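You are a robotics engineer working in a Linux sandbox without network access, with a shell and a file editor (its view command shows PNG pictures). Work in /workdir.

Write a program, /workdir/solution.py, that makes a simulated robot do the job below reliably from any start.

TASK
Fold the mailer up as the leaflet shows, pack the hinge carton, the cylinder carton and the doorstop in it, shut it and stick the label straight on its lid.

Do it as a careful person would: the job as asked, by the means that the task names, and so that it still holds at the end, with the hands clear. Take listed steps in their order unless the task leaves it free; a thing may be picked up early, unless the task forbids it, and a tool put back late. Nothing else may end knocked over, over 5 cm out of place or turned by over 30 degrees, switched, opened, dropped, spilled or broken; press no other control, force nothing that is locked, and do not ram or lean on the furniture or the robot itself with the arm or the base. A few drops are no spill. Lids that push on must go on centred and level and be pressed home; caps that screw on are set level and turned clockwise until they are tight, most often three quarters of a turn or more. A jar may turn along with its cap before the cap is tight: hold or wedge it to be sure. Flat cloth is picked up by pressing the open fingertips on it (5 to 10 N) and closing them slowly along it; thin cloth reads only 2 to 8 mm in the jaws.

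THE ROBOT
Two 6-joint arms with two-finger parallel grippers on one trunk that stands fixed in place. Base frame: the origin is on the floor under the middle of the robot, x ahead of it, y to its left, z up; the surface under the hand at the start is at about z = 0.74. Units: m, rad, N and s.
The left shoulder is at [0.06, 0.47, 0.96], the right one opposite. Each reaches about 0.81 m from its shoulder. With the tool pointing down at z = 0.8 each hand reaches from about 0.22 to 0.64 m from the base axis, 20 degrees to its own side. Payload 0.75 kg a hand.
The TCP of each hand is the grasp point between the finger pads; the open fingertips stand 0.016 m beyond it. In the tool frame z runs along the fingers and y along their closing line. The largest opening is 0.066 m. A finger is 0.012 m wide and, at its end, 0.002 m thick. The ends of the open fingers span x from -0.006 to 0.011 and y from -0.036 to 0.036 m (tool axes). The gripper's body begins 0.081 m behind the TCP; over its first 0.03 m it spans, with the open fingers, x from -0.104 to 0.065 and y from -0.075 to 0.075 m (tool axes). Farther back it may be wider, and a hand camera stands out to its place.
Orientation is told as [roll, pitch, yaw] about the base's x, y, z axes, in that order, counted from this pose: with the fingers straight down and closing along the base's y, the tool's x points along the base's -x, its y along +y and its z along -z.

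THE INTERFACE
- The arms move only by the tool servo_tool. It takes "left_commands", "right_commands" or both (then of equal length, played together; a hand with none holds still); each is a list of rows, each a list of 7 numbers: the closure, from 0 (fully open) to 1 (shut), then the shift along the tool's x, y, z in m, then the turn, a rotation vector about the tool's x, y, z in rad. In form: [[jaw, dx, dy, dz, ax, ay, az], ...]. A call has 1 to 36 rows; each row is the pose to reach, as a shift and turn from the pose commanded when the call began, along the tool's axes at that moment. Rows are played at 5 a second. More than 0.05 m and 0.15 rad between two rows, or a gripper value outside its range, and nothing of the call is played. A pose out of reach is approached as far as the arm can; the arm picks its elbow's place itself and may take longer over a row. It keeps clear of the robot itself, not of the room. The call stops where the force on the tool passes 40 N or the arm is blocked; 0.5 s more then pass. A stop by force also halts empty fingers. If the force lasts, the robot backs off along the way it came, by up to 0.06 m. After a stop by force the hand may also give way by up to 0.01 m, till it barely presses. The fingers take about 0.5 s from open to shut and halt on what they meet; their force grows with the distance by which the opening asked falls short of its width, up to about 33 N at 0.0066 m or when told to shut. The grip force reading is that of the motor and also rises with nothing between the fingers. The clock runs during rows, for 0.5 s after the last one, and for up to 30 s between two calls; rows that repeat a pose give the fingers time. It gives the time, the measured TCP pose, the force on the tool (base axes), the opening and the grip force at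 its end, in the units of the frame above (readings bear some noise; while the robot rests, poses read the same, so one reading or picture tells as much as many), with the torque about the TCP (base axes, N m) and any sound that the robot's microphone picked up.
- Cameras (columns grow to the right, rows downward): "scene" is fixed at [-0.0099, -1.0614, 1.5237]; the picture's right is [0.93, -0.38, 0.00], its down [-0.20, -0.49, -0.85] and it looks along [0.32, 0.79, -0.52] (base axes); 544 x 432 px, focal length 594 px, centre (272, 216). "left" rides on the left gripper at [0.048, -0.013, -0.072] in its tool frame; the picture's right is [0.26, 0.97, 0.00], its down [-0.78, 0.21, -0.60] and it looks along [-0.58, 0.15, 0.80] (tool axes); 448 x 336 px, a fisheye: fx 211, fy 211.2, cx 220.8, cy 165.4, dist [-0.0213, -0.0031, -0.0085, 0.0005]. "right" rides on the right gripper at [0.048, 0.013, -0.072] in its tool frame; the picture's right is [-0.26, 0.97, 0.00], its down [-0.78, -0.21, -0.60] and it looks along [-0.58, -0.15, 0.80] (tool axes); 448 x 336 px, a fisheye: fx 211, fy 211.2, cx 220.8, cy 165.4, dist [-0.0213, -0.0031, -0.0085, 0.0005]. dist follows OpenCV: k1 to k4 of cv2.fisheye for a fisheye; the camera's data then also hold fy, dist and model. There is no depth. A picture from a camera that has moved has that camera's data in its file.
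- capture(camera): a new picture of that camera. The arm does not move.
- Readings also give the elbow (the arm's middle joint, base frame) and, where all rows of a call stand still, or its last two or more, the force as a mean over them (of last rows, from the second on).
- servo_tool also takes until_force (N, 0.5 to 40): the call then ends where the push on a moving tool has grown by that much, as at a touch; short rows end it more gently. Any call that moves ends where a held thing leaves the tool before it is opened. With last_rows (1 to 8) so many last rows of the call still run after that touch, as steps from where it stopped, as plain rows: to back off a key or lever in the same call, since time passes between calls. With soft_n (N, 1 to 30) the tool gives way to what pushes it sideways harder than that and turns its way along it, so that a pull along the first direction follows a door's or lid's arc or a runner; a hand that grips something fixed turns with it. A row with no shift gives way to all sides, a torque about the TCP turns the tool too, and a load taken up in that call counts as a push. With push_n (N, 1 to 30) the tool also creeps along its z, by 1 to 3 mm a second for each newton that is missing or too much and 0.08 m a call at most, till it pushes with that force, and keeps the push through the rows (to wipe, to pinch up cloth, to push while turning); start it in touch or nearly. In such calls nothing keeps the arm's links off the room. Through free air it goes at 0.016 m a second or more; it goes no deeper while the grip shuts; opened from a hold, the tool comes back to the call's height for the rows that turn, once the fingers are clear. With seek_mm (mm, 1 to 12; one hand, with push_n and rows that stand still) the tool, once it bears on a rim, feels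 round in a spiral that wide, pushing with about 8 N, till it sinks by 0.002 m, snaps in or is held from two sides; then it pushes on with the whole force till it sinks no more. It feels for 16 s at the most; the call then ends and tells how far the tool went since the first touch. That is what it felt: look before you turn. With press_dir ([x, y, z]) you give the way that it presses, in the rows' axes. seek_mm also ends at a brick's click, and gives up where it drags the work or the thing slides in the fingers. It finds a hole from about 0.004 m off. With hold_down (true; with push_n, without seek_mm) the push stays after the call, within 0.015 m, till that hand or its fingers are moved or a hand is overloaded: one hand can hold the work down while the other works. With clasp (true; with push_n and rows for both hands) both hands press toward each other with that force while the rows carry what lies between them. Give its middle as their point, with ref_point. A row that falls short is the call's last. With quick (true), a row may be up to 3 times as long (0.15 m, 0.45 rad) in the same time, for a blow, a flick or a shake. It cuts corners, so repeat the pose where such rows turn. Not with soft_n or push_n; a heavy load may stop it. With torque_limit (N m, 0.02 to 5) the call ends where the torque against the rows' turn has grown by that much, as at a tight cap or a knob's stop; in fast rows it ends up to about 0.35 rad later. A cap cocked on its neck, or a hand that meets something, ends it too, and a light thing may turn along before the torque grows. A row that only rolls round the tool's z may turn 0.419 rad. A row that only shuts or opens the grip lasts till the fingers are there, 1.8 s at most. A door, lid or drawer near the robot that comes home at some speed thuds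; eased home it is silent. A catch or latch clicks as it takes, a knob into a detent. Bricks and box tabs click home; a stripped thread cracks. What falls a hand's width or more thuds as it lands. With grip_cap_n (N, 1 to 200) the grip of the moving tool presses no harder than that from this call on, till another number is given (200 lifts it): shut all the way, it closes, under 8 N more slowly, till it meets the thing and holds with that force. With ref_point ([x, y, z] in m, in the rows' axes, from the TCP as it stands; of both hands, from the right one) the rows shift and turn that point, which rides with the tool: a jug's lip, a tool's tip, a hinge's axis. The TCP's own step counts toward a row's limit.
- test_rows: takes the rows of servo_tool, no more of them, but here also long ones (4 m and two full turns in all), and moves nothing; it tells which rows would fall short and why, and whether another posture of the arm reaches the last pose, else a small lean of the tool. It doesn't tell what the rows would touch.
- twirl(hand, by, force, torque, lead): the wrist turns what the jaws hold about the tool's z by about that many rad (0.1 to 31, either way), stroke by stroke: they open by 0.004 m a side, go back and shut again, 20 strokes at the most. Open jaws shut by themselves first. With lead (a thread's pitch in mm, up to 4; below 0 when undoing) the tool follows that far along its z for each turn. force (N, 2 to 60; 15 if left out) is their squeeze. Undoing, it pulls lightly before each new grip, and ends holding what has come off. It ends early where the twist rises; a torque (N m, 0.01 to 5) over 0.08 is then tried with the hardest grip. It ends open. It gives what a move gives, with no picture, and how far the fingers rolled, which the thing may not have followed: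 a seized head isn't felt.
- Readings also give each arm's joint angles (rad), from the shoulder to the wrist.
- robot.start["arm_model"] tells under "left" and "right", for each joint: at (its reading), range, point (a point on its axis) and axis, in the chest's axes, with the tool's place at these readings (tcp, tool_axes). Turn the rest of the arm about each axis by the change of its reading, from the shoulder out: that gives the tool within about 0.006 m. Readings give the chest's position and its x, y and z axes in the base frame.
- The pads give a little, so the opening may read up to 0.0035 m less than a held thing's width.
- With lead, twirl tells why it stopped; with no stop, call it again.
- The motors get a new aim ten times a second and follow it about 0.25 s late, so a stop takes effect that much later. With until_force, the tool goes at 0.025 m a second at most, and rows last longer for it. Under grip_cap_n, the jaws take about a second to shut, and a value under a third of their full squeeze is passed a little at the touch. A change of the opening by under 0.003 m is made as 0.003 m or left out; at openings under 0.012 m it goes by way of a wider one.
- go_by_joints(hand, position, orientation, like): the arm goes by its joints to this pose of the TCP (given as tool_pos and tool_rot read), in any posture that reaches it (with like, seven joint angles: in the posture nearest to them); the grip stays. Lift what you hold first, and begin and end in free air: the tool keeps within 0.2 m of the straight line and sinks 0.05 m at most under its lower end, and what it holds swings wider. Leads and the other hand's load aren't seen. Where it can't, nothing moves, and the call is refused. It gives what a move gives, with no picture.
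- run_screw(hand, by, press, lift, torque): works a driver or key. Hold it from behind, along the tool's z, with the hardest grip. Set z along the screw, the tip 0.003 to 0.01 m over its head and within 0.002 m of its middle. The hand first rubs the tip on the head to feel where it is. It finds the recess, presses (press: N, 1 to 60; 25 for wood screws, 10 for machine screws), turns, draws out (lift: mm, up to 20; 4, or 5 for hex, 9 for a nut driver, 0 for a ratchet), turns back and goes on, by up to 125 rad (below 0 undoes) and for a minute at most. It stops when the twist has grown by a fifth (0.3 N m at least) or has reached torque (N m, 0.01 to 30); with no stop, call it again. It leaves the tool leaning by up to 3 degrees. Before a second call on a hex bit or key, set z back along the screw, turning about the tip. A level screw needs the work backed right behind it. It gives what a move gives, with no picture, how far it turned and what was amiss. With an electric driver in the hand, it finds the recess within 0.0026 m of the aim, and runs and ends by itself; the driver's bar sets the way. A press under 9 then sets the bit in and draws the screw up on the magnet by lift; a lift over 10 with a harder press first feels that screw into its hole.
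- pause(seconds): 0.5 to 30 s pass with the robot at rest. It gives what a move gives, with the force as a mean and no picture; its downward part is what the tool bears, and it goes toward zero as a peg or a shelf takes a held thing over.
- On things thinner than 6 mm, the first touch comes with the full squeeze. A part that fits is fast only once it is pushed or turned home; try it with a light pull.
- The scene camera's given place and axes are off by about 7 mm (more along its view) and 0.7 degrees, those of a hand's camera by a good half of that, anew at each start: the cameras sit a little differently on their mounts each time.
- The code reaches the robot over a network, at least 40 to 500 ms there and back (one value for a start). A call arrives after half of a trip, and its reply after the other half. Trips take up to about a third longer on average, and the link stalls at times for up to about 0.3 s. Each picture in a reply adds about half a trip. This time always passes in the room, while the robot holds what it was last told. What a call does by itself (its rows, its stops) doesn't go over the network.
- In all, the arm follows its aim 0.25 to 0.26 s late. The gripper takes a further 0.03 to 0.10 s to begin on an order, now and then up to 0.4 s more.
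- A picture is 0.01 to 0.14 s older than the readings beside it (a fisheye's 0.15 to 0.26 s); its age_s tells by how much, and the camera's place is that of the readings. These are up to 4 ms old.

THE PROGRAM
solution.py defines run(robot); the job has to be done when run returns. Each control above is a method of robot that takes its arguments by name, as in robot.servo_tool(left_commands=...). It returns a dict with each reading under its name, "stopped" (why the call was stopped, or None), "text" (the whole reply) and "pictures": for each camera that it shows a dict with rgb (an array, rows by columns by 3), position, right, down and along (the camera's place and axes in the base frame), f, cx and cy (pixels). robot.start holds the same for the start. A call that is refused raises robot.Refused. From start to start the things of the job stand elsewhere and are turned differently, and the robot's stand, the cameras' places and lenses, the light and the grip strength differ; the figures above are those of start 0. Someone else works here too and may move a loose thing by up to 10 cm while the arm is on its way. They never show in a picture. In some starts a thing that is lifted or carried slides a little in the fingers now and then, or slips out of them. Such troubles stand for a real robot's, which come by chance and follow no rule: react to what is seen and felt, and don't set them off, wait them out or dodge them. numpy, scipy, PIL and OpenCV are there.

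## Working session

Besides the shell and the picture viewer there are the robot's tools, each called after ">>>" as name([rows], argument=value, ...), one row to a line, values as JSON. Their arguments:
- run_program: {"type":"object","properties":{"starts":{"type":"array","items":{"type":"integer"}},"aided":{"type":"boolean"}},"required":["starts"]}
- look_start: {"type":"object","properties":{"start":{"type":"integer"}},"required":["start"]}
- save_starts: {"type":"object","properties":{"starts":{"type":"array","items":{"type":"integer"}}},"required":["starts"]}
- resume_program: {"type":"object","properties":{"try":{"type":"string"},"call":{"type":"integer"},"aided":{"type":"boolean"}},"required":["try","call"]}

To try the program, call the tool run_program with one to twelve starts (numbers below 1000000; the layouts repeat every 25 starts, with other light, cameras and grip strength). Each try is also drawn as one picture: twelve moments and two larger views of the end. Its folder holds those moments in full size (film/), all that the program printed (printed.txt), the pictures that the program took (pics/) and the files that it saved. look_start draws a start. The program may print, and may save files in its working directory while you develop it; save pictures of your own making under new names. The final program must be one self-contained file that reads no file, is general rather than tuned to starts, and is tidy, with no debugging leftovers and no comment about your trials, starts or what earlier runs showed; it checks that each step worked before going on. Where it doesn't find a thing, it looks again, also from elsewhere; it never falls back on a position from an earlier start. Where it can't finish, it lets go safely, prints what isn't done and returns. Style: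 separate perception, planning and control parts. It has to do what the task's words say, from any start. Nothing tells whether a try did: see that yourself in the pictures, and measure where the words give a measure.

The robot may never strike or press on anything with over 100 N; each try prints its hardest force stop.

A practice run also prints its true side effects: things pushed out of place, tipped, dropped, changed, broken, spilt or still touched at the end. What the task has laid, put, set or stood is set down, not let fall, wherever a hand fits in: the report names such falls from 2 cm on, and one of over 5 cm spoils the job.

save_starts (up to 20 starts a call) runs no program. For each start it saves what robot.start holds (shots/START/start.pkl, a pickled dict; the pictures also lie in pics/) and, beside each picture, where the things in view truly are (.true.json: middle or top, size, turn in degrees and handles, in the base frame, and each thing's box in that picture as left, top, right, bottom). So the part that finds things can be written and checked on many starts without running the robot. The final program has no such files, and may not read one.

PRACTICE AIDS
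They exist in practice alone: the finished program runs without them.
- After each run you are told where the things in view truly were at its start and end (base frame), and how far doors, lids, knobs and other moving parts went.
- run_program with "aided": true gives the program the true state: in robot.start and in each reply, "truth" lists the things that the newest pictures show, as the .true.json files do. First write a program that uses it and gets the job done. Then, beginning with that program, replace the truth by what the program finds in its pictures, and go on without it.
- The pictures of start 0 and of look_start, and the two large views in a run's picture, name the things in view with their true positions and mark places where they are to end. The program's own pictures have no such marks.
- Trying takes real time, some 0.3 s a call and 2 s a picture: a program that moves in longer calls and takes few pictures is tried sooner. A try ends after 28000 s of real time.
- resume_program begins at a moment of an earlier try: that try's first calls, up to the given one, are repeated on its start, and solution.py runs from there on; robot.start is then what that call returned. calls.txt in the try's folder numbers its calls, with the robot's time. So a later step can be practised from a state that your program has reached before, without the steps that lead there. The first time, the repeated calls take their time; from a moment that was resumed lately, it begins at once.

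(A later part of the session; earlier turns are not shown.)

```bash
cd /workdir; cat src/c_control.py; cat dev/harness.py
```

```text
# ======================================================================================
# Control
# ======================================================================================

OPEN, SHUT = 0.0, 1.0


def closure(opening):
    return float(np.clip(1 - opening / MAX_OPENING, 0, 1))


def resample(start, waypoints, speed, spin):
    """Holds a row apart along waypoints, at `speed` m/s and `spin` rad/s at most."""
    holds = [start] + list(waypoints)
    seconds = [max(*np.divide(a.gap(b), (speed, spin)), abs(a.opening - b.opening) / speed) + 1e-6
               for a, b in zip(holds[:-1], holds[1:])]
    clock = np.r_[0, np.cumsum(seconds)]
    rows = []
    for t in np.linspace(0, clock[-1], int(np.ceil(clock[-1] * 5)) + 1)[1:]:
        k = min(np.searchsorted(clock, t) - 1, len(seconds) - 1)
        rows.append(holds[k].toward(holds[k + 1], (t - clock[k]) / seconds[k]))
    return rows


class Arm:
    """One arm's readings and commands. Its joints trail their commands by sag and friction,
    so each command leads the aim by the `lag` expected for the way the joint is moving."""

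    FRICTION = np.array([2.5, 6.0, 6.7, 1.5, 3.5, 3.0]) * 1e-3

    def __init__(self, hand, kinematics):
        self.hand, self.kinematics = hand, kinematics
        self.q = self.aim = kinematics.home
        self.trim = np.zeros(6)
        self.lag = self.band(self.q)[0] * 0.7
        self.command = kinematics.forward(self.aim + self.lag)
        self.jaw, self.opening, self.force, self.touching = OPEN, MAX_OPENING, np.zeros(3), False

    def read(self, reply):
        self.q = np.array(reply[f"{self.hand}_joint angles"])[Kinematics.JOINTS]
        self.opening = reply[f"{self.hand}_opening"]
        self.force = np.array(reply[f"{self.hand}_force"])

    def band(self, q):
        """The middle and the half width of the lag of each joint."""
        pose, points, _ = self.kinematics.chain(q)
        lever = np.linalg.norm((0.55 * pose.p + 0.45 * points[4] - points[1])[:2])
        shoulder = np.eye(6)[1] * lever
        return -0.046 * shoulder, self.FRICTION + 0.025 * shoulder

    def start_from_reading(self):
        """Outside contact, take the arm to be where it reads."""
        if not self.touching:
            self.aim, self.lag = self.q, self.aim + self.lag - self.q

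    def stopped(self):
        self.aim, self.lag = self.q, self.band(self.q)[0]
        self.command = self.kinematics.forward(self.q + self.lag)

    def arrived(self):
        """Learn from where a free move ended."""
        self.trim = self.trim + 0.25 * (self.aim - self.q).clip(-0.01, 0.01)

    def lead(self, aim):
        """Advance the aim by one row; return the pose to command for it."""
        middle, half = self.band(aim)
        step = aim - self.aim
        settled = 1 - np.exp(-np.abs(step) / 0.004)
        self.lag = self.lag + (middle + self.trim + np.sign(step) * half - self.lag) * settled
        self.aim = aim
        return self.kinematics.forward(aim + self.lag)


class Rig:
    """The robot, moved in terms of where its fingertips truly are."""

    ROWS = 36

    def __init__(self, robot):
        self.robot = robot
        chest = np.array(robot.start["chest position"]).round(3)
        self.arms = {hand: Arm(hand, Kinematics(robot.start["arm_model"][hand], chest)) for hand in HANDS}
        self.estimator = Estimator({hand: arm.kinematics for hand, arm in self.arms.items()})
        self.heard = ""
        self._read(robot.start)

    def _read(self, reply):
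        for arm in self.arms.values():
            arm.read(reply)
        self.heard += " ".join(line for line in reply["text"].splitlines() if "sound" in line or "heard" in line)

    def tip(self, hand):
        return Hold(self.estimator.tip(hand, self.arms[hand].q), self.arms[hand].opening)

    def aim(self, hand):
        return Hold(self.estimator.tip(hand, self.arms[hand].aim), (1 - self.arms[hand].jaw) * MAX_OPENING)

    def pressing(self, hand, hold, newtons):
        """The hold to aim at so that fingertips which touch at `hold` press down with a force."""
        lever = np.linalg.norm((hold.p - self.arms[hand].kinematics.points[1])[:2])
        return hold.shifted(-EZ * newtons * lever ** 2 / 0.32 * MM)

    def felt(self, hand, height):
        """Take note that the fingertips rest on something at a known height."""
        hold = self.tip(hand)
        lowest = hold(np.vstack(gripper_parts(hold.opening)))[:, 2].min()
        self.estimator.raise_arm(hand, np.clip(height - lowest, -4 * MM, 4 * MM))

    def view(self, name, data):
        view = View(name, data, {hand: arm.q for hand, arm in self.arms.items()},
                    {hand: arm.opening for hand, arm in self.arms.items()})
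        self.estimator.place(view)
        return view

    def look(self, name):
        return self.view(name, self.robot.capture(camera=name)["pictures"][name])

    def wait(self, seconds=0.5):
        self._read(self.robot.pause(seconds=seconds))

    def joint_path(self, hand, poses, q=None):
        """Joint readings along a path, or None if the arm cannot follow it smoothly."""
        q, path = self.arms[hand].aim if q is None else q, []
        for pose in poses:
            q = self.estimator.joints_for(hand, pose, q)
            if q is None or q[2] < 0.25:
                return None
            path.append(q)
        return path

    def play(self, tracks, rest=0, carrying=False, **options):
        """Play one hold a row for each hand in `tracks`, then `rest` still rows.
        Return why the robot stopped early, or None."""
        count = max(len(track) for track in tracks.values()) + rest
        plans = {}
        for hand, track in tracks.items():
            path = self.joint_path(hand, track)
            if path is None:
                raise Setback(f"the {hand} arm cannot reach {np.round(track[-1].p, 3)}")
            plan = [(q, closure(hold.opening)) for q, hold in zip(path, track)]
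            plans[hand] = plan + plan[-1:] * (count - len(plan))
        steps = []
        for k in range(count):
            goals = {hand: self.arms[hand].lead(plan[k][0]) for hand, plan in plans.items()}
            last = steps[-1] if steps else {hand: (self.arms[hand].command,) for hand in plans}
            gaps = np.array([last[hand][0].gap(goals[hand]) for hand in plans])
            pieces = int((gaps / (0.048, 0.145)).max()) + 1
            steps += [{hand: (last[hand][0].toward(goals[hand], (i + 1) / pieces), plans[hand][k][1])
                       for hand in plans} for i in range(pieces)]
        while steps:
            stop = self._send(steps[:self.ROWS], options)
            if stop and (carrying or "left the tool" not in stop):
                return stop
            row = re.search(r"row (\d+)", stop or "")
            steps = steps[int(row.group(1)) if row else self.ROWS:]
        for hand, plan in plans.items():
            self.arms[hand].aim = plan[-1][0]
            if not self.arms[hand].touching and len(plan) > 3:
                self.arms[hand].arrived()
        return None

    def _send(self, steps, options, resume=True):
        commands = {}
        for hand in steps[0]:
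            arm = self.arms[hand]
            moves = [(arm.command.inverse() @ step[hand][0], step[hand][1]) for step in steps]
            commands[f"{hand}_commands"] = [[float(jaw), *move.p.tolist(), *rotvec(move.R).tolist()]
                                            for move, jaw in moves]
            arm.command, arm.jaw = steps[-1][hand]
        reply = self.robot.servo_tool(**commands, **options)
        self._read(reply)
        lost = "out of reach" in reply["text"]
        if reply["stopped"] or lost:
            for hand in steps[0]:
                self.arms[hand].stopped()
        if reply["stopped"] and resume:
            for arm in self.arms.values():
                if arm.hand not in steps[0]:        # a stop slackens the idle hand too
                    wanted, arm.command = arm.command, arm.kinematics.forward(arm.q + arm.band(arm.q)[0])
                    self._send([{arm.hand: (arm.command.toward(wanted, share), arm.jaw)}
                                for share in (0.5, 1)], {}, False)
        return reply["stopped"] or ("out of reach" if lost else None)

    def move(self, paths, speed=0.14, touching=False, rest=0, spin=0.55, **options):
        """Move hands through waypoints. `touching` tells that they end up pressing on something."""
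        tracks = {}
        for hand, waypoints in paths.items():
            self.arms[hand].start_from_reading()
            self.arms[hand].touching = touching
            tracks[hand] = resample(self.aim(hand), waypoints, speed, spin)
        return self.play(tracks, rest, **options)

    def swing(self, goals):
        """Take hands to far holds joint by joint, so that each wrist turns the way it can."""
        tracks = {}
        for hand, goal in goals.items():
            arm = self.arms[hand]
            arm.touching = False
            arm.start_from_reading()
            end = self.estimator.joints_for(hand, goal)
            if end is None:
                raise Setback(f"the {hand} arm cannot reach {np.round(goal.p, 3)}")
            start = self.aim(hand)
            count = int(max(np.abs(end - arm.aim).max() / 0.135, *np.divide(start.gap(goal), (0.04, 0.135)))) + 1
            tracks[hand] = [Hold(self.estimator.tip(hand, arm.aim + (end - arm.aim) * share),
                                 start.opening + (goal.opening - start.opening) * share)
                            for share in np.linspace(0, 1, count + 1)[1:]]
        return self.play(tracks)

    def follow(self, routes, openings, **options):
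        """Take free hands along routes given as joint readings."""
        tracks = {}
        for hand, route in routes.items():
            arm = self.arms[hand]
            arm.touching = False
            arm.start_from_reading()
            tracks[hand] = []
            for a, b in zip(route[:-1], route[1:]):
                gap = self.estimator.tip(hand, a).gap(self.estimator.tip(hand, b))
                count = int(max(np.abs(b - a).max() / 0.135, *np.divide(gap, (0.036, 0.135)))) + 1
                tracks[hand] += [Hold(self.estimator.tip(hand, q), openings[hand])
                                 for q in np.linspace(a, b, count + 1)[1:]] 
                tracks[hand] += tracks[hand][-1:]
        return self.play(tracks, **options)

    def settle(self, hand, goal, within=1.2 * MM):
        """Bring a free hand exactly to a pose."""
        for _ in range(3):
            if self.tip(hand).gap(goal)[0] < within:
                break
            self.move({hand: [goal]}, 0.05, rest=1)

    def grip(self, hand, jaw, **options):
        """Open or shut a hand where it is."""
        self._send([{hand: (self.arms[hand].command, jaw)}] * 3, options)
        return self.arms[hand].opening


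import sys, os, glob, pickle, time, types
import numpy as np, cv2
def build():
    return ''.join(open(f).read() for f in sorted(glob.glob('/workdir/src/[a-z]_*.py')))
sol=types.ModuleType('sol'); sys.modules['sol']=sol
for f in sorted(glob.glob('/workdir/src/[a-z]_*.py')): exec(compile(open(f).read(),f,'exec'),sol.__dict__)
from sol import *
np.set_printoptions(precision=1,suppress=True,linewidth=170)
def draw(view,mailer=None,S=1.5):
    im=cv2.resize(view.rgb.astype(np.uint8)[:,:,::-1],None,fx=S,fy=S,interpolation=cv2.INTER_CUBIC)
    if mailer is not None:
        E=Edges(mailer,view)
        if len(E.index):
          off,w=E.search(view,np.full(len(E.index),2.5)); ok=(w>.2)&(abs(off)<1.6)
          for p,o,k in zip((E.pixels+.5)*S-.5,E.outline,ok): cv2.circle(im,(int(round(p[0])),int(round(p[1]))),1,((0,255,0) if o else (255,255,0)) if k else ((0,0,255) if o else (255,0,255)),-1)
    return im if view.name=='scene' else im[::-1,::-1].copy()
def grid(ims,n):
    h=max(i.shape[0] for i in ims); w=max(i.shape[1] for i in ims)
    ims=[np.pad(i,((0,h-i.shape[0]),(0,w-i.shape[1]),(0,0))) for i in ims]; ims+=[ims[0]*0]*(-len(ims)%n)
    return np.vstack([np.hstack(ims[r:r+n]) for r in range(0,len(ims),n)])
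def short(n): return n.replace('mailer ','').replace(' wall','').replace('lid wing','wing').replace(' flap','')
class Logged:
    def __init__(s,robot,n=0): s._r=robot; s.n=n; s.start=robot.start; s.Refused=robot.Refused; s.truth={}; s.fresh={}; s.time=0; s._note(robot.start)
    def _note(s,r):
        s.time=r.get('time_s',s.time)
        t=r.get('truth')
        if t and r.get('pictures'):
            for x in (t['things'] if isinstance(t,dict) else t): s.truth[short(x['name'])]=x; s.fresh[short(x['name'])]=x
    def __getattr__(s,k):
        if k.startswith('_'): raise AttributeError(k)
        f=getattr(s._r,k)
        def g(**kw):
            try: r=f(**kw)
            finally: s.n+=1
            s._note(r)
            for l in r['text'].splitlines():
                if not any(w in l for w in('_tool_','_force','_mean force','_torque','_opening','joint angles','_elbow','chest ','time_s','allow a turn','stops so far')) and l!='taken': print(f'  [{s.n}]',l[:260])
            return r
        return g
    def angles(s):
        f,s.fresh=s.fresh,{}
        m=f.get('mailer')
        for w,sg in(('back',1),('front',-1)):
            e=f.get('left '+w+' ear') or f.get('right '+w+' ear')
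            if m and e and w not in f and abs(e['now'])<8:
                d=turn(-EZ*(m['yaw']+90)*DEG)@(np.array(e['centre'])-m['centre']); a=np.arctan2(d[2],sg*d[0]-.0615)/DEG
                if abs(a)>4: f[w+'~']={'now':a}
        return (f"mailer {m['centre']} {m['yaw']+90} t{m['tilt']} " if m else '')+' '.join(f"{k.replace('right ','R').replace('left ','L')}={v['now']:.0f}" for k,v in f.items() if 'now' in v and abs(v['now'])>.6)
def save(obj,rig,name):
    r=rig.robot; rig.robot=None; pickle.dump((obj,r.n),open(f'ck_{name}.pkl','wb')); rig.robot=r; print(f'CHECKPOINT {name} call {r.n} t={r.time}')
def restore(robot,run,name):
    obj,n=pickle.load(open(glob.glob(f'/workdir/runs/{run}*/ck_{name}.pkl')[0],'rb'))
    rig=obj if isinstance(obj,Rig) else obj.rig
    for a in rig.arms.values(): a.__dict__.setdefault('trim',np.zeros(6))
    rig.robot=Logged(robot,n); return obj
SHOTS=[]
def shot(rig,label,names=('left','right','scene'),overlay=False):
    vs=[]
    for n in names:
        v=rig.look(n); vs.append(v); im=draw(v,rig.estimator.mailer if overlay else None,1 if n!='scene' else .8235)[:336]
        cv2.putText(im,label,(5,20),0,.6,(0,255,255),2); SHOTS.append(im)
    print(label,'|',rig.robot.angles(),'|',*[f'{h[0]}:{rig.estimator.mailer.base.inverse()(rig.tip(h).p)*1e3} Fz{rig.arms[h].force[2]:.0f} o{rig.arms[h].opening*1e3:.1f}' for h in HANDS])
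    pickle.dump((vs,rig.estimator,dict(rig.robot.truth)),open(f'shot_{len(SHOTS):03d}.pkl','wb'))
    cv2.imwrite('shots.png',grid(SHOTS[-24:],4))
    return vs
class X:
    """experiment helper: holds are for the left hand in the mailer frame"""
    def __init__(s,rig): s.rig=rig; s.est=rig.estimator
    @property
    def B(s): return s.est.mailer.base
    def W(s,h,k): return k.sided(h).moved(s.B)
    def at(s,h,f=0): t=s.rig.tip(h); return s.B.inverse()(t((0,f*SIDE[h]*t.opening/2,0)))*1e3
    def go(s,h,keys,**kw):
        r=s.rig.move({h:[s.W(h,k) for k in keys]},**kw)
        if r: raise SystemExit('STOP '+r)
    def to(s,h,k,z=0,world=False,loaded=False):
        g=k if world else s.W(h,k); A=s.rig.arms; o=OTHER[h]; t=time.process_time()
        ob=Obstacles([s.est.mailer.cloud(),arm_cloud(s.est,o,A[o].q,A[o].opening),box_cloud(on_table(.493,-.383,6*DEG)(block((-65,60),(-62,62),(0,76))))],loaded)
        q=s.est.joints_for(h,g)
        if q is None: raise SystemExit('NOIK')
        for m in (.022,.012,.005):
            r=find_route(s.est,h,A[h].q,q,A[h].opening if loaded else g.opening,ob,m)
            if r: break
        if m<.02 or time.process_time()-t>1: print('route',m,r and len(r),round(time.process_time()-t,1))
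        r=s.rig.follow({h:r},{h:g.opening})
        if r: raise SystemExit('STOP '+r)
    def prise(s,h,F,fwd=0,top=45,J=66):
        near,touch,rock=F.prise(fwd,top,J); s.to(h,near[0]); s.go(h,near[1:]); s.go(h,touch,speed=.02,touching=True)
        s.push(h,[rock[0].opened(J*MM)],11,speed=.05); s.rig.grip(h,closure(J*MM-.01),grip_cap_n=3)
        s.push(h,[k.opened(J*MM-.01) for k in rock[1:]],11,spin=.5); s.ang('prise top')
        s.go(h,[rock[-1].opened(.066).backed(.03),rock[-1].opened(.066).shifted(EZ*.08)],grip_cap_n=200); s.ang('prised')
    def push(s,h,keys,n,**kw):
        r=s.rig.move({h:[s.rig.pressing(h,s.W(h,k),n) for k in keys]},touching=True,**kw)
        if r: raise SystemExit('STOP '+r)
    def shot(s,label,names=('left','right','scene'),**kw): return shot(s.rig,label,names,**kw)
    def ang(s,label=''):
        s.rig.robot.capture(camera='scene'); print(label,s.rig.robot.angles())
    def see(s,h,exp={},spread=8,slide=.003,flat=False):
        s.est.expect(exp,spread); s.est.loosen(slide,min(slide*8,.06)); v=s.rig.look(h); sh=(s.est.observe_flat if flat else s.est.observe)(v); m=s.est.mailer
        print(f'see {h} {sh:.2f} {m.place*[1e3,1e3,57.3]}',' '.join(f'{k}={m.degrees(k):.1f}~{s.est.doubt(k):.1f}' for k in HINGES if abs(m.degrees(k))>.6 or k in exp),'| TRUE',s.rig.robot.angles())
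        im=draw(v,m,1); SHOTS.append(im); cv2.imwrite('shots.png',grid(SHOTS[-24:],4)); pickle.dump(([v],s.est,dict(s.rig.robot.truth)),open(f'shot_{len(SHOTS):03d}.pkl','wb'))
def brief():
    a0=Logged.angles; Logged.angles=lambda s:' '.join(w for w in a0(s).replace(' ear','ear').split(' ') if not any(k in w for k in('top','outer','inner','ear','front')))
    def see(s,h,exp={},spread=8,slide=.003):
        s.est.expect(exp,spread); s.est.loosen(slide,min(slide*8,.06)); v=s.rig.look(h); sh=s.est.observe(v); m=s.est.mailer
        print(f'see {h} {sh:.2f} {m.place*[1e3,1e3,57.3]}',' '.join(f'{k}={m.degrees(k):.1f}~{s.est.doubt(k):.1f}' for k in exp),'| TRUE',s.rig.robot.angles())
        im=draw(v,m,1); SHOTS.append(im); pickle.dump(([v],s.est,dict(s.rig.robot.truth)),open(f'shot_{len(SHOTS):03d}.pkl','wb'))
    X.see=see
```

```bash
cd /workdir; cat dev/steps.py; cat dev/check.py; cat tmp/t1.py; cat solution.py
```

```text
from harness import *
L,R='left','right'
def wall(rig,x,w,h=L):
    F=ear_flap(w); n=f'{h} {w} ear'
    P=Flap(F.crease[:2],EY,55.4,0)
    fw=15 if w=='back' else 0; x.to(h,P.prise(fw,35)[0][0]); x.see(h,slide=.004)
    x.prise(h,P,fw,35); x.see(h,{n:6},slide=.003)
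    s=F.scoop(42,30); x.to(h,s[0]); x.go(h,s[1:2]); x.go(h,s[2:],speed=.03,touching=True); print('scoop',x.at(h),s[-1].p*1e3,rig.arms[h].force)
    e=EAR_BEND[0]
    x.go(h,[F.outer_finger(F.point(r,a),45,30) for r,a in ((49,15),(48,28),(42,38))]+[F.outer_finger(F.point(28,e-1),e,30)],speed=.04)
    x.go(h,[ear_pinch(w,0,5)],speed=.04,rest=2); x.ang('pinched')
    for K in((11,22,33,44),(55,66),(77,88,99,110),(121,132),(139,146)):
        x.go(h,[ear_pinch(w,k,5) for k in K],speed=.05,spin=.4,touching=True); x.ang(f'{K[-1]}')
    x.go(h,[ear_pinch(w,k,10) for k in (132,110,88,77)],speed=.05,spin=.4); k=ear_pinch(w,77,14)
    x.go(h,[k,k.backed(.045),k.backed(.045).shifted(EZ*.06)],speed=.08); x.shot('free',(h,'scene'))
def ear(rig,x,w,h,ang):
    K=ear_sweep(w,ang); x.to(h,K[0]); x.go(h,K[1:],speed=.07); x.shot('ear',(h,'scene'))
    x.go(h,[K[-3],K[-3].backed(.07)],speed=.12)
def hold(rig,x,h):
    x.to(h,inner_wall_hold(70)); x.see(h,slide=.004); x.go(h,[inner_wall_hold(12)]); x.push(h,[resting(inner_wall_hold(0),2.8)],10,speed=.03); z=x.at(h); rig.felt(h,TABLE_Z+CARD); print('felt',z,x.at(h),rig.arms[h].force)
def side(rig,x,h):
    x.prise(h,SIDE_FLAP,0,42,61); s,r=side_lift(); x.to(h,s[0]); x.go(h,s[1:2]); x.go(h,s[2:],speed=.03,touching=True); print('scoop',x.at(h),s[-1].p*1e3,rig.arms[h].force)
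    x.go(h,r,speed=.06); x.shot('up',(h,'scene'))
    for k in side_roll():
        x.go(h,[k],speed=.05,touching=True,grip_cap_n=15,rest=1); x.shot(f'{k.opening*1e3:.0f}',(h,'scene'))
def sweep(rig,x,w,h,ang,last,shot=False):
    K=ear_sweep(w,ang,last); x.to(h,K[0],.15); x.go(h,K[1:],speed=.07); x.ang('ear')
    x.go(h,[K[-3],K[-4],K[-4].backed(.07)],speed=.12); x.ang('rest')
def roll(rig,x,h):
    s,r,e=side_roll()
    x.go(h,r[1:],speed=.05,touching=True); x.shot('roll',(h,'scene'))
    x.go(h,[e.shifted(-EY*.005).opened(.018),e],speed=.03,touching=True,rest=3); x.ang('shut')
    for t in (-6,-12):
        x.go(h,[at((-7,99.8,17),SIDE_WALL.axes(t,22),0)],spin=.15,touching=True,rest=2); x.ang(f't{t}')
    x.go(h,[e]); k=e.opened(.04); x.go(h,[k,k.backed(.09)]); x.shot('free',(h,'scene'))
SIZE={'hinge carton':(85,52,18),'cylinder carton':(75,42,20),'doorstop':(38,38,20)}
def pack(rig,x,name,pos,yaw,y,nudge=0,fw=8):
    w,hh=SIZE[name][1:]; best=None
    for look in (yaw,yaw+180) if name!='doorstop' else range(0,360,15):
        g=Hold(Pose((pos[0],pos[1],TABLE_Z+.005),leaning(look+180,fw,look)),.066); q=x.est.joints_for(L,g)
        if q is not None and q[2]>.25 and (best is None or q[2]>best[0]): best=(q[2],g)
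    g=best[1]; x.to(L,g.shifted(EZ*.04),world=True); rig.settle(L,g.shifted(EZ*.03)); x.shot('over',(L,)); rig.move({L:[g]},speed=.06,rest=1)
    print('grip',rig.grip(L,SHUT,grip_cap_n=10),(rig.tip(L).p-g.p)*1e3); rig.move({L:[g.shifted(EZ*.12).opened(0)]}); x.shot('held',(L,))
    k=lambda y,z,o=0:at((2,y,z),leaning(0,fw,180),o)
    x.to(L,k(y,90).shifted(-EX*.01),loaded=True); x.go(L,[k(y,80),k(y,25)]); rig.settle(L,x.W(L,k(y,25))); x.go(L,[k(y,5)],speed=.04,touching=True,rest=1); x.shot('down',(L,'scene'))
    x.go(L,[k(y,7,w+6)],speed=.5,rest=2); x.go(L,[k(y,40,w+6)],speed=.08)
    if nudge:
        s=np.sign(nudge); x.go(L,[k(y-s*(w/2+14),40)]); x.go(L,[k(y-s*(w/2+14),9),k(y+nudge-s*(w/2+6),9),k(y-s*(w/2+6),9)],speed=.05)
    x.go(L,[k(y/2,100,66).shifted(-EX*.02)]); x.shot('set',(L,)); t=rig.robot.truth; m=t['mailer']; B=on_table(*m['centre'][:2],(m['yaw']+90)*DEG).inverse()
    print({n:(B(t[n]['centre'])*1e3,t[n]['yaw']-m['yaw']-90) for n in SIZE if n in t})
def fork(rig,x,h):
    k=tuck_fork(0,0,20,60); x.to(h,k.shifted(EY*.065),.2); x.go(h,[k,tuck_fork(0,0,-8,60)]); x.go(h,[tuck_fork(0,0,-8,5)],rest=1)
def wing(rig,x,h,last=155):
    K=wing_sweep(last); x.to(h,K[0],.16); x.go(h,K[1:],speed=.07); x.shot('wing',(h,'scene'))
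    x.go(h,[K[-3],K[-4],K[-4].backed(.07)],speed=.12); x.ang('rest')
def spread(rig,x,o=52):
    k=lambda z,o=0:at((2,-6,z),leaning(0,5,180),o)
    x.to(L,k(70)); x.go(L,[k(30)]); x.go(L,[k(8)],speed=.06); x.go(L,[k(8,o)],speed=.04,rest=2); x.go(L,[k(10,o-10),k(100,o-10).shifted(-EX*.02)]); x.go(L,[k(100,66).shifted(-EX*.02)]); x.shot('spread',(L,))
    t=rig.robot.truth; m=t['mailer']; B=on_table(*m['centre'][:2],(m['yaw']+90)*DEG).inverse()
    print({n:(B(t[n]['centre'])*1e3,t[n]['yaw']-m['yaw']-90) for n in SIZE if n in t})
def pinch_top(rig,x,h):
    k=tuck_fork(0,0,20,50); x.to(h,k.shifted(EY*.065)); x.go(h,[k,tuck_fork(0,0,-8,50)]); rig.settle(h,x.W(h,tuck_fork(0,0,-8,50))); print('pinch',rig.grip(h,SHUT,grip_cap_n=200))
def unpinch_top(rig,x,h):
    x.go(h,[tuck_fork(0,0,-8,40),tuck_fork(0,0,20,40),tuck_fork(0,0,20,40).shifted(EY*.1)],speed=.2)
def stroke(rig,x,h=L):
    A=lambda t:leaning(0,t,0)
    K=[on_tuck(l,t,r,A(ti),0,0,b) for l,t,r,b,ti in ((-14,55,30,30,22),(0,55,30,2,22),(24,60,30,2,22),(38,65,31,2,28),(45,70,32,2,33),(48,85,34,2,38),(52,100,36,2,42),(55,112,38,2,45),(62,114,38,2,45),(70,114,30,2,45))]
    x.to(h,K[0])
    for i,k in enumerate(K[1:]):
        x.go(h,[k],speed=.05); rig.robot.capture(camera='right')
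        if i in(2,6): x.shot('lid',(R,'scene'))
        else: x.ang('lid')
    x.shot('in',(L,R,'scene'))
"""dev: clearance of planned holds (mailer frame) from panels, table, stand, other hand; reach; drawing"""
import sys; sys.path.insert(0,'/workdir/dev')
from harness import *
from layouts import Fake
from scipy.spatial import ConvexHull
FLAT=Mailer((0,0,0),{k:0 for k in HINGES}); DOWN=Pose((0,0,-TABLE_Z))
def panel_points(p):
    g=np.mgrid[-.13:.31:.002,-.24:.24:.002].reshape(2,-1).T
    g=g[p.outside_by(g)<=0]
    c=p.corners[:,:2]; e=np.vstack([np.linspace(a,b,int(np.linalg.norm(b-a)/.001)+2) for a,b in zip(c,np.roll(c,-1,0))])
    g=np.vstack([g,e]); return np.vstack([np.c_[g,np.zeros(len(g))],np.c_[g,np.full(len(g),CARD)]])
PTS={n:panel_points(p) for n,p in PANELS.items()}
PN=['f+','b+','f-','b-','body','neck','d405','eye']
def hulls(op): return [ConvexHull(p).equations for p in gripper_parts(op)]
def clear(hold,m,limit=.008):
    out=[]; H=hulls(hold.opening); parts=gripper_parts(hold.opening)
    for n in PANELS:
        q=(hold.inverse()@DOWN@m.frame[n])(PTS[n]); best=[]
        for k,E in enumerate(H):
            lo,hi=parts[k].min(0)-limit,parts[k].max(0)+limit
            w=q[((q>lo)&(q<hi)).all(1)]
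            if len(w):
                d=(w@E[:,:3].T+E[:,3]).max(1).min()
                if d<limit: best.append((d,PN[k]))
        out+=[f"{n.replace('left ','L').replace('right ','R')}:{k}{d*1e3:+.0f}" for d,k in sorted(best)[:2]]
    return out
def surface(hold):
    P=[]
    for p in gripper_parts(hold.opening):
        s=np.linspace(0,1,9)[:,None,None,None]; P.append((p[:,None]*s+p[None]*(1-s)).reshape(-1,3))
    return hold(np.vstack(P))
def between(a,b):
    q=a.inverse()(surface(b)); r=b.inverse()(surface(a))
    return min(min((w@E[:,:3].T+E[:,3]).max(1).min() for E in hulls(h.opening)) for w,h in((q,a),(r,b)))
RIG=Rig(Fake(21))
def report(hand,keys,place=(.37,0,0),other=None,q=None):
    B=on_table(place[0],place[1],place[2]*DEG); q=RIG.estimator.joints_for(hand,B@keys[0][0]) if q is None else q
    if q is None: print('NOIK at first'); q=RIG.arms[hand].q
    prev=RIG.estimator.tip(hand,q)
    for hold,ang in keys:
        m=FLAT.folded(ang); g=B@hold; q0=q
        for s in np.linspace(0,1,12)[1:]:
            q1=RIG.estimator.joints_for(hand,Pose.toward(prev,g,s),q)
            if q1 is not None: q=q1
        prev=g
        S=surface(hold); W=B(S); low=W[W[:,2]<.86]
        body=hold(np.vstack(gripper_parts(hold.opening)[4:]))[:,2].min()
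        print(f"{str(hold.p*1e3):22s} o{hold.opening*1e3:2.0f} z{S[:,2].min()*1e3:3.0f}/{body*1e3:3.0f} st{(low[:,0].min()-.175)*1e3 if len(low) else 999:4.0f}",
              'NOIK' if q1 is None else f"q3 {q[2]:.2f} q4 {q[3]:.1f} q5 {q[4]:.2f} q6 {q[5]:.1f}", f"oth{between(hold,other)*1e3:.0f}" if other is not None else '',*clear(hold,m))
    return q
def render(items,views=((200,25),(270,0),(180,0),(180,89)),S=1.0,size=420,centre=(0,60,70)):
    rows=[]
    for holds,ang in items:
        m=FLAT.folded(ang); ims=[]
        for az,el in views:
            d=np.array([np.cos(az*DEG)*np.cos(el*DEG),np.sin(az*DEG)*np.cos(el*DEG),np.sin(el*DEG)]); r=unit(np.cross(EZ,d)); u=np.cross(d,r)
            px=lambda P:np.round(np.c_[(P*1e3-centre)@r,-(P*1e3-centre)@u]*S+size/2).astype(np.int32)
            im=np.full((size,size,3),255,np.uint8); faces=[]
            for n in PANELS: c=DOWN(m.corners(n)); faces.append((c.mean(0)@d-(1 if abs(c[:,2]).max()<.004 else 0),px(c),(110,170,215)))
            for h in holds:
                for p in gripper_parts(h.opening): c=h(p); faces.append((c.mean(0)@d,cv2.convexHull(px(c))[:,0],(120,120,120)))
            for _,c,col in sorted(faces,key=lambda f:f[0]):
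                o=im.copy(); cv2.fillConvexPoly(o,c,col); im=cv2.addWeighted(im,.35,o,.65,0); cv2.polylines(im,[c],True,(0,0,0),1)
            ims.append(im)
        rows+=ims
    cv2.imwrite('/workdir/tmp/a.png',grid(rows,4))
import sys; sys.path.insert(0,'/workdir/dev')
from check import *
T={'front':89,'back':89,'left wing':87,'right wing':87}
for h in HANDS: T.update({f'{h} front ear':90,f'{h} back ear':90,f'{h} outer':90,f'{h} top':81,f'{h} inner':99})
P=(.365,0,0); O=backstop().sided('right')
K=[(0,0,30,115),(0,0,30,72),(0,0,0,72),(15,20,0,72),(30,55,0,72),(40,98,0,72),(50,70,0,72),(62,50,0,72),(35,50,0,72),(35,50,16,115)]
report('left',[(tuck_pinch(l,t,o,y),{**T,'lid':l,'tuck':t}) for l,t,o,y in K],P,other=tuck_fork(0,0,-8,0).sided('right'))
print(); report('left',[(k,{**T,'lid':l,'tuck':52}) for k,l in((backstop(20).backed(.05),30),(backstop(20),30),(backstop(),30),(backstop(),10))],P)
a,b=lid_cradle(32); print()
report('left',[(k,{**T,'tuck':t,'lid':l}) for k,(l,t) in zip(a+b,[(32,52),(32,52),(37,52),(43,52),(47,58),(49,68),(51,83),(53,98),(55,113),(62,114),(70,112),(77,97),(85,92),(91,90)])],P,other=O)
print(O.inverse()(O((0,.033,0))), backstop()([(0,.033,0),(0,-.033,0)])*1e3)
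import sys; sys.path.insert(0,'/workdir/dev')
from steps import *
def run(robot):
    rig=restore(robot,'056','tucked'); x=X(rig); brief()
    rig.wait(); x.shot('held',(R,'scene'))
    K=lid_swing(); x.to(L,K[0]); x.shot('there',(L,R,'scene'))
    for k in K[1:5]: x.go(L,[k],speed=.05); x.shot('k',(L,R,'scene'))
```

```bash
cd /workdir; cat runs/055*/solution.py; echo; cat runs/056*/solution.py; echo; tail -30 runs/055*/printed.txt | cut -c1-220
```

```text
import sys; sys.path.insert(0,'/workdir/dev')
from steps import *
import harness
def run(robot):
    rig=restore(robot,'049','one'); x=X(rig); see=lambda *a,**k:(x.est.expect(a[1],8),x.est.loosen(.004,.02),print(x.est.observe(rig.look(a[0])),x.est.mailer.place*[1e3,1e3,57.3],x.est.mailer.degrees('lid')))
    a0=Logged.angles; Logged.angles=lambda s:' '.join(w for w in a0(s).replace(' ear','ear').split(' ') if not any(k in w for k in('top','outer','inner','ear','front')))
    x.to(L,at((-20,160,170),leaning(0,10,180))); see(R,{'lid':0})
    pinch_top(rig,x,R); wing(rig,x,L,174); x.est.expect({'left wing':86},5)
    unpinch_top(rig,x,R); pinch_top(rig,x,L); wing(rig,x,R,174); x.est.expect({'right wing':86},5); see(R,{})
    x.to(R,wall_top_hold(90)); x.go(R,[wall_top_hold(70)]); x.push(R,[wall_top_hold()],6,speed=.03); save(rig,rig,'wings')
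    x.go(L,[tuck_fork(0,0,-8,12),tuck_fork(0,0,16,12)],speed=.06); rig.grip(L,SHUT)
    x.go(L,[tuck_fork(l,t,16,0) for l,t in ((-12,22),(-20,45),(-26,65),(-31,85),(-34,100),(-35,116))],speed=.06,spin=.4,touching=True); x.shot('tuck',(L,'scene'))
    x.go(L,[tuck_fork(l,t,16,0) for l,t in ((-25,90),(-10,70),(10,60))],speed=.06,spin=.4,touching=True); x.go(L,[tuck_fork(10,60,16,30),tuck_fork(10,60,75,30)]); x.shot('free',(L,'scene')); save(rig,rig,'tucked')
    x.est.expect({'tuck':56},5); stroke(rig,x)
    k=rig.aim(L); rig.move({L:[k.backed(.05).shifted(EZ*.03)]},speed=.05); rig.robot.capture(camera='right'); x.shot('let go',(L,'scene'))
    x.est.expect({'tuck':100,'lid':65},5); A=leaning(0,15,0)
    x.to(L,on_lid(60,100,A,25)); x.go(L,[on_lid(l,100,A) for l in (65,80)],speed=.04); x.ang('80'); x.push(L,[on_lid(91,104,A,1)],6,speed=.03,rest=2); x.shot('pressed',(L,R,'scene'))
    x.go(L,[on_lid(91,104,A,60)],speed=.06); rig.wait(2); x.shot('free',(L,R,'scene')); save(rig,rig,'shut')

import sys; sys.path.insert(0,'/workdir/dev')
from steps import *
def run(robot):
    rig=restore(robot,'055','wings'); x=X(rig); brief()
    x.go(L,[tuck_fork(0,0,-8,12),tuck_fork(0,0,16,12)],speed=.06); rig.grip(L,SHUT)
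    x.go(L,[tuck_fork(l,t,16,0) for l,t in ((-8,20),(-13,40),(-17,80),(-17,114))],speed=.06,spin=.45,touching=True); x.ang('tuck')
    x.go(L,[tuck_fork(l,t,16,0) for l,t in ((-12,85),(0,60))],speed=.06,spin=.45,touching=True); x.go(L,[tuck_fork(0,60,16,30),tuck_fork(0,60,75,30)]); x.ang('free')
    x.go(R,[wall_top_hold(95)]); x.to(L,at((-70,90,190),leaning(-20,25,-20))); x.see(L,{'tuck':56,'lid':0}); x.see(R,{'tuck':56,'lid':0})
    x.go(R,[wall_top_hold(70)]); x.push(R,[wall_top_hold()],11,speed=.03); save(rig,rig,'tucked')
    K=lid_swing(); x.to(L,K[0]); x.go(L,K[1:6],speed=.07); x.ang('45'); x.go(L,K[6:],speed=.07); x.shot('84',(R,'scene'))
    x.go(L,[K[-2],K[-3],K[-4],K[-5],K[-5].backed(.05)],speed=.1); x.shot('rest',(R,'scene'))
    x.est.expect({'lid':46},3); a,b=lid_cradle(); x.to(L,a[0]); x.see(L,{'lid':46,'tuck':56}); save(rig,rig,'swung')
    for i,k in enumerate(a[1:]):
        x.go(L,[k],speed=.04,touching=True); rig.robot.capture(camera='right')
        if i in(4,6): x.shot('lid',(R,'scene'))
        else: x.ang('lid')
    x.go(L,b[:2],speed=.04,touching=True); x.ang('85'); x.push(L,b[2:],6,speed=.03,rest=2); x.shot('pressed',(L,R,'scene'))
    x.go(L,[b[2].backed(.06)],speed=.06); x.go(R,[wall_top_hold(110)]); rig.wait(2); x.shot('free',(L,R,'scene')); save(rig,rig,'shut'); print(rig.heard)

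0.6166666666666667 [363.4   8.6  -2.7] -1.8857665750132975
pinch 0.0021
wing | mailer [0.36, 0.0, 0.742] -4.0 t0 back=89 Lwing=170 | l:[ 52.6  49.6 136.2] Fz2 o0.0 r:[ 66.7 -64.3 176.8] Fz0 o2.1
rest mailer [0.36, 0.0, 0.742] -4.0 t0 Lwing=87 back=89
pinch 0.0017
wing | mailer [0.366, 0.003, 0.743] -2.0 t1 Rwing=164 lid=-1 Lwing=87 back=89 | l:[ 67.1  65.4 177.3] Fz-2 o1.7 r:[ 51.9 -50.8 134. ] Fz2 o0.0
rest mailer [0.366, 0.002, 0.744] -3.0 t2 Lwing=87 lid=-1 Rwing=83
0.5878787878787879 [366.7   7.2  -1.5] 0.2086103868815809
CHECKPOINT wings call 351 t=471.6
tuck | mailer [0.37, 0.003, 0.742] -4.0 t0 tuck=107 Lwing=87 lid=-21 Rwing=83 back=89 | l:[116.7  58.3 173. ] Fz8 o1.7 r:[-38.5 -95.6  69.4] Fz6 o16.1
free | mailer [0.366, 0.006, 0.741] -3.0 t0 Rwing=83 tuck=54 Lwing=87 lid=1 back=91 | l:[-24.9  62.7 206.9] Fz-4 o29.8 r:[-38.8 -95.7  67.6] Fz3 o16.0
CHECKPOINT tucked call 360 t=484.1
lid mailer [0.366, 0.006, 0.741] -3.0 t0 tuck=54 Rwing=83 lid=1 Lwing=87 back=91
lid mailer [0.366, 0.006, 0.742] -3.0 t0 tuck=65 Rwing=83 lid=19 Lwing=87 back=91
lid | mailer [0.366, 0.006, 0.741] -3.0 t0 tuck=75 Rwing=85 lid=28 Lwing=87 back=91 | l:[-39.4   0.7 159.9] Fz1 o0.0 r:[-38.2 -95.4  68. ] Fz5 o16.0
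lid mailer [0.366, 0.006, 0.741] -3.0 t0 tuck=79 Rwing=87 lid=35 Lwing=87 back=91
lid mailer [0.366, 0.006, 0.741] -3.0 t0 tuck=88 Rwing=88 lid=39 Lwing=87
lid mailer [0.366, 0.006, 0.741] -3.0 t0 tuck=99 Rwing=88 lid=44 Lwing=88
lid | mailer [0.367, 0.006, 0.741] -3.0 t0 tuck=108 Rwing=88 lid=46 Lwing=88 | l:[-50.2  -1.3  99.8] Fz6 o0.0 r:[-38.2 -95.4  68. ] Fz2 o16.0
lid mailer [0.372, 0.006, 0.741] -2.0 t0 Rwing=84 tuck=58 lid=20 Lwing=87
lid mailer [0.372, 0.006, 0.741] -2.0 t0 Rwing=84 tuck=58 lid=20 Lwing=87
in | mailer [0.372, 0.006, 0.741] -2.0 t0 Rwing=84 tuck=58 lid=20 Lwing=87 | l:[-50.4   1.2  76.6] Fz3 o0.0 r:[-38.5 -95.6  67.1] Fz3 o16.0
let go | mailer [0.372, 0.006, 0.741] -2.0 t0 Rwing=83 tuck=58 lid=20 Lwing=87 back=91 | l:[-87.2   1.7 138.9] Fz-5 o0.0 r:[-38.5 -95.6  67.1] Fz4 o16.0
80 mailer [0.398, -0.002, 0.741] -10.0 t0 tuck=92 Rwing=88 lid=58 Lwing=88
pressed | mailer [0.402, -0.002, 0.741] -10.0 t0 Rwing=85 tuck=58 lid=28 Lwing=87 | l:[-42.    1.   60.9] Fz3 o0.0 r:[-38.5 -95.8  66.5] Fz1 o16.0
free | mailer [0.402, -0.002, 0.741] -10.0 t0 tuck=58 Rwing=85 lid=28 Lwing=87 | l:[-41.4  -0.1 125.7] Fz-4 o0.0 r:[-38.5 -95.8  66.5] Fz4 o16.0
CHECKPOINT shut call 409 t=517.7
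```

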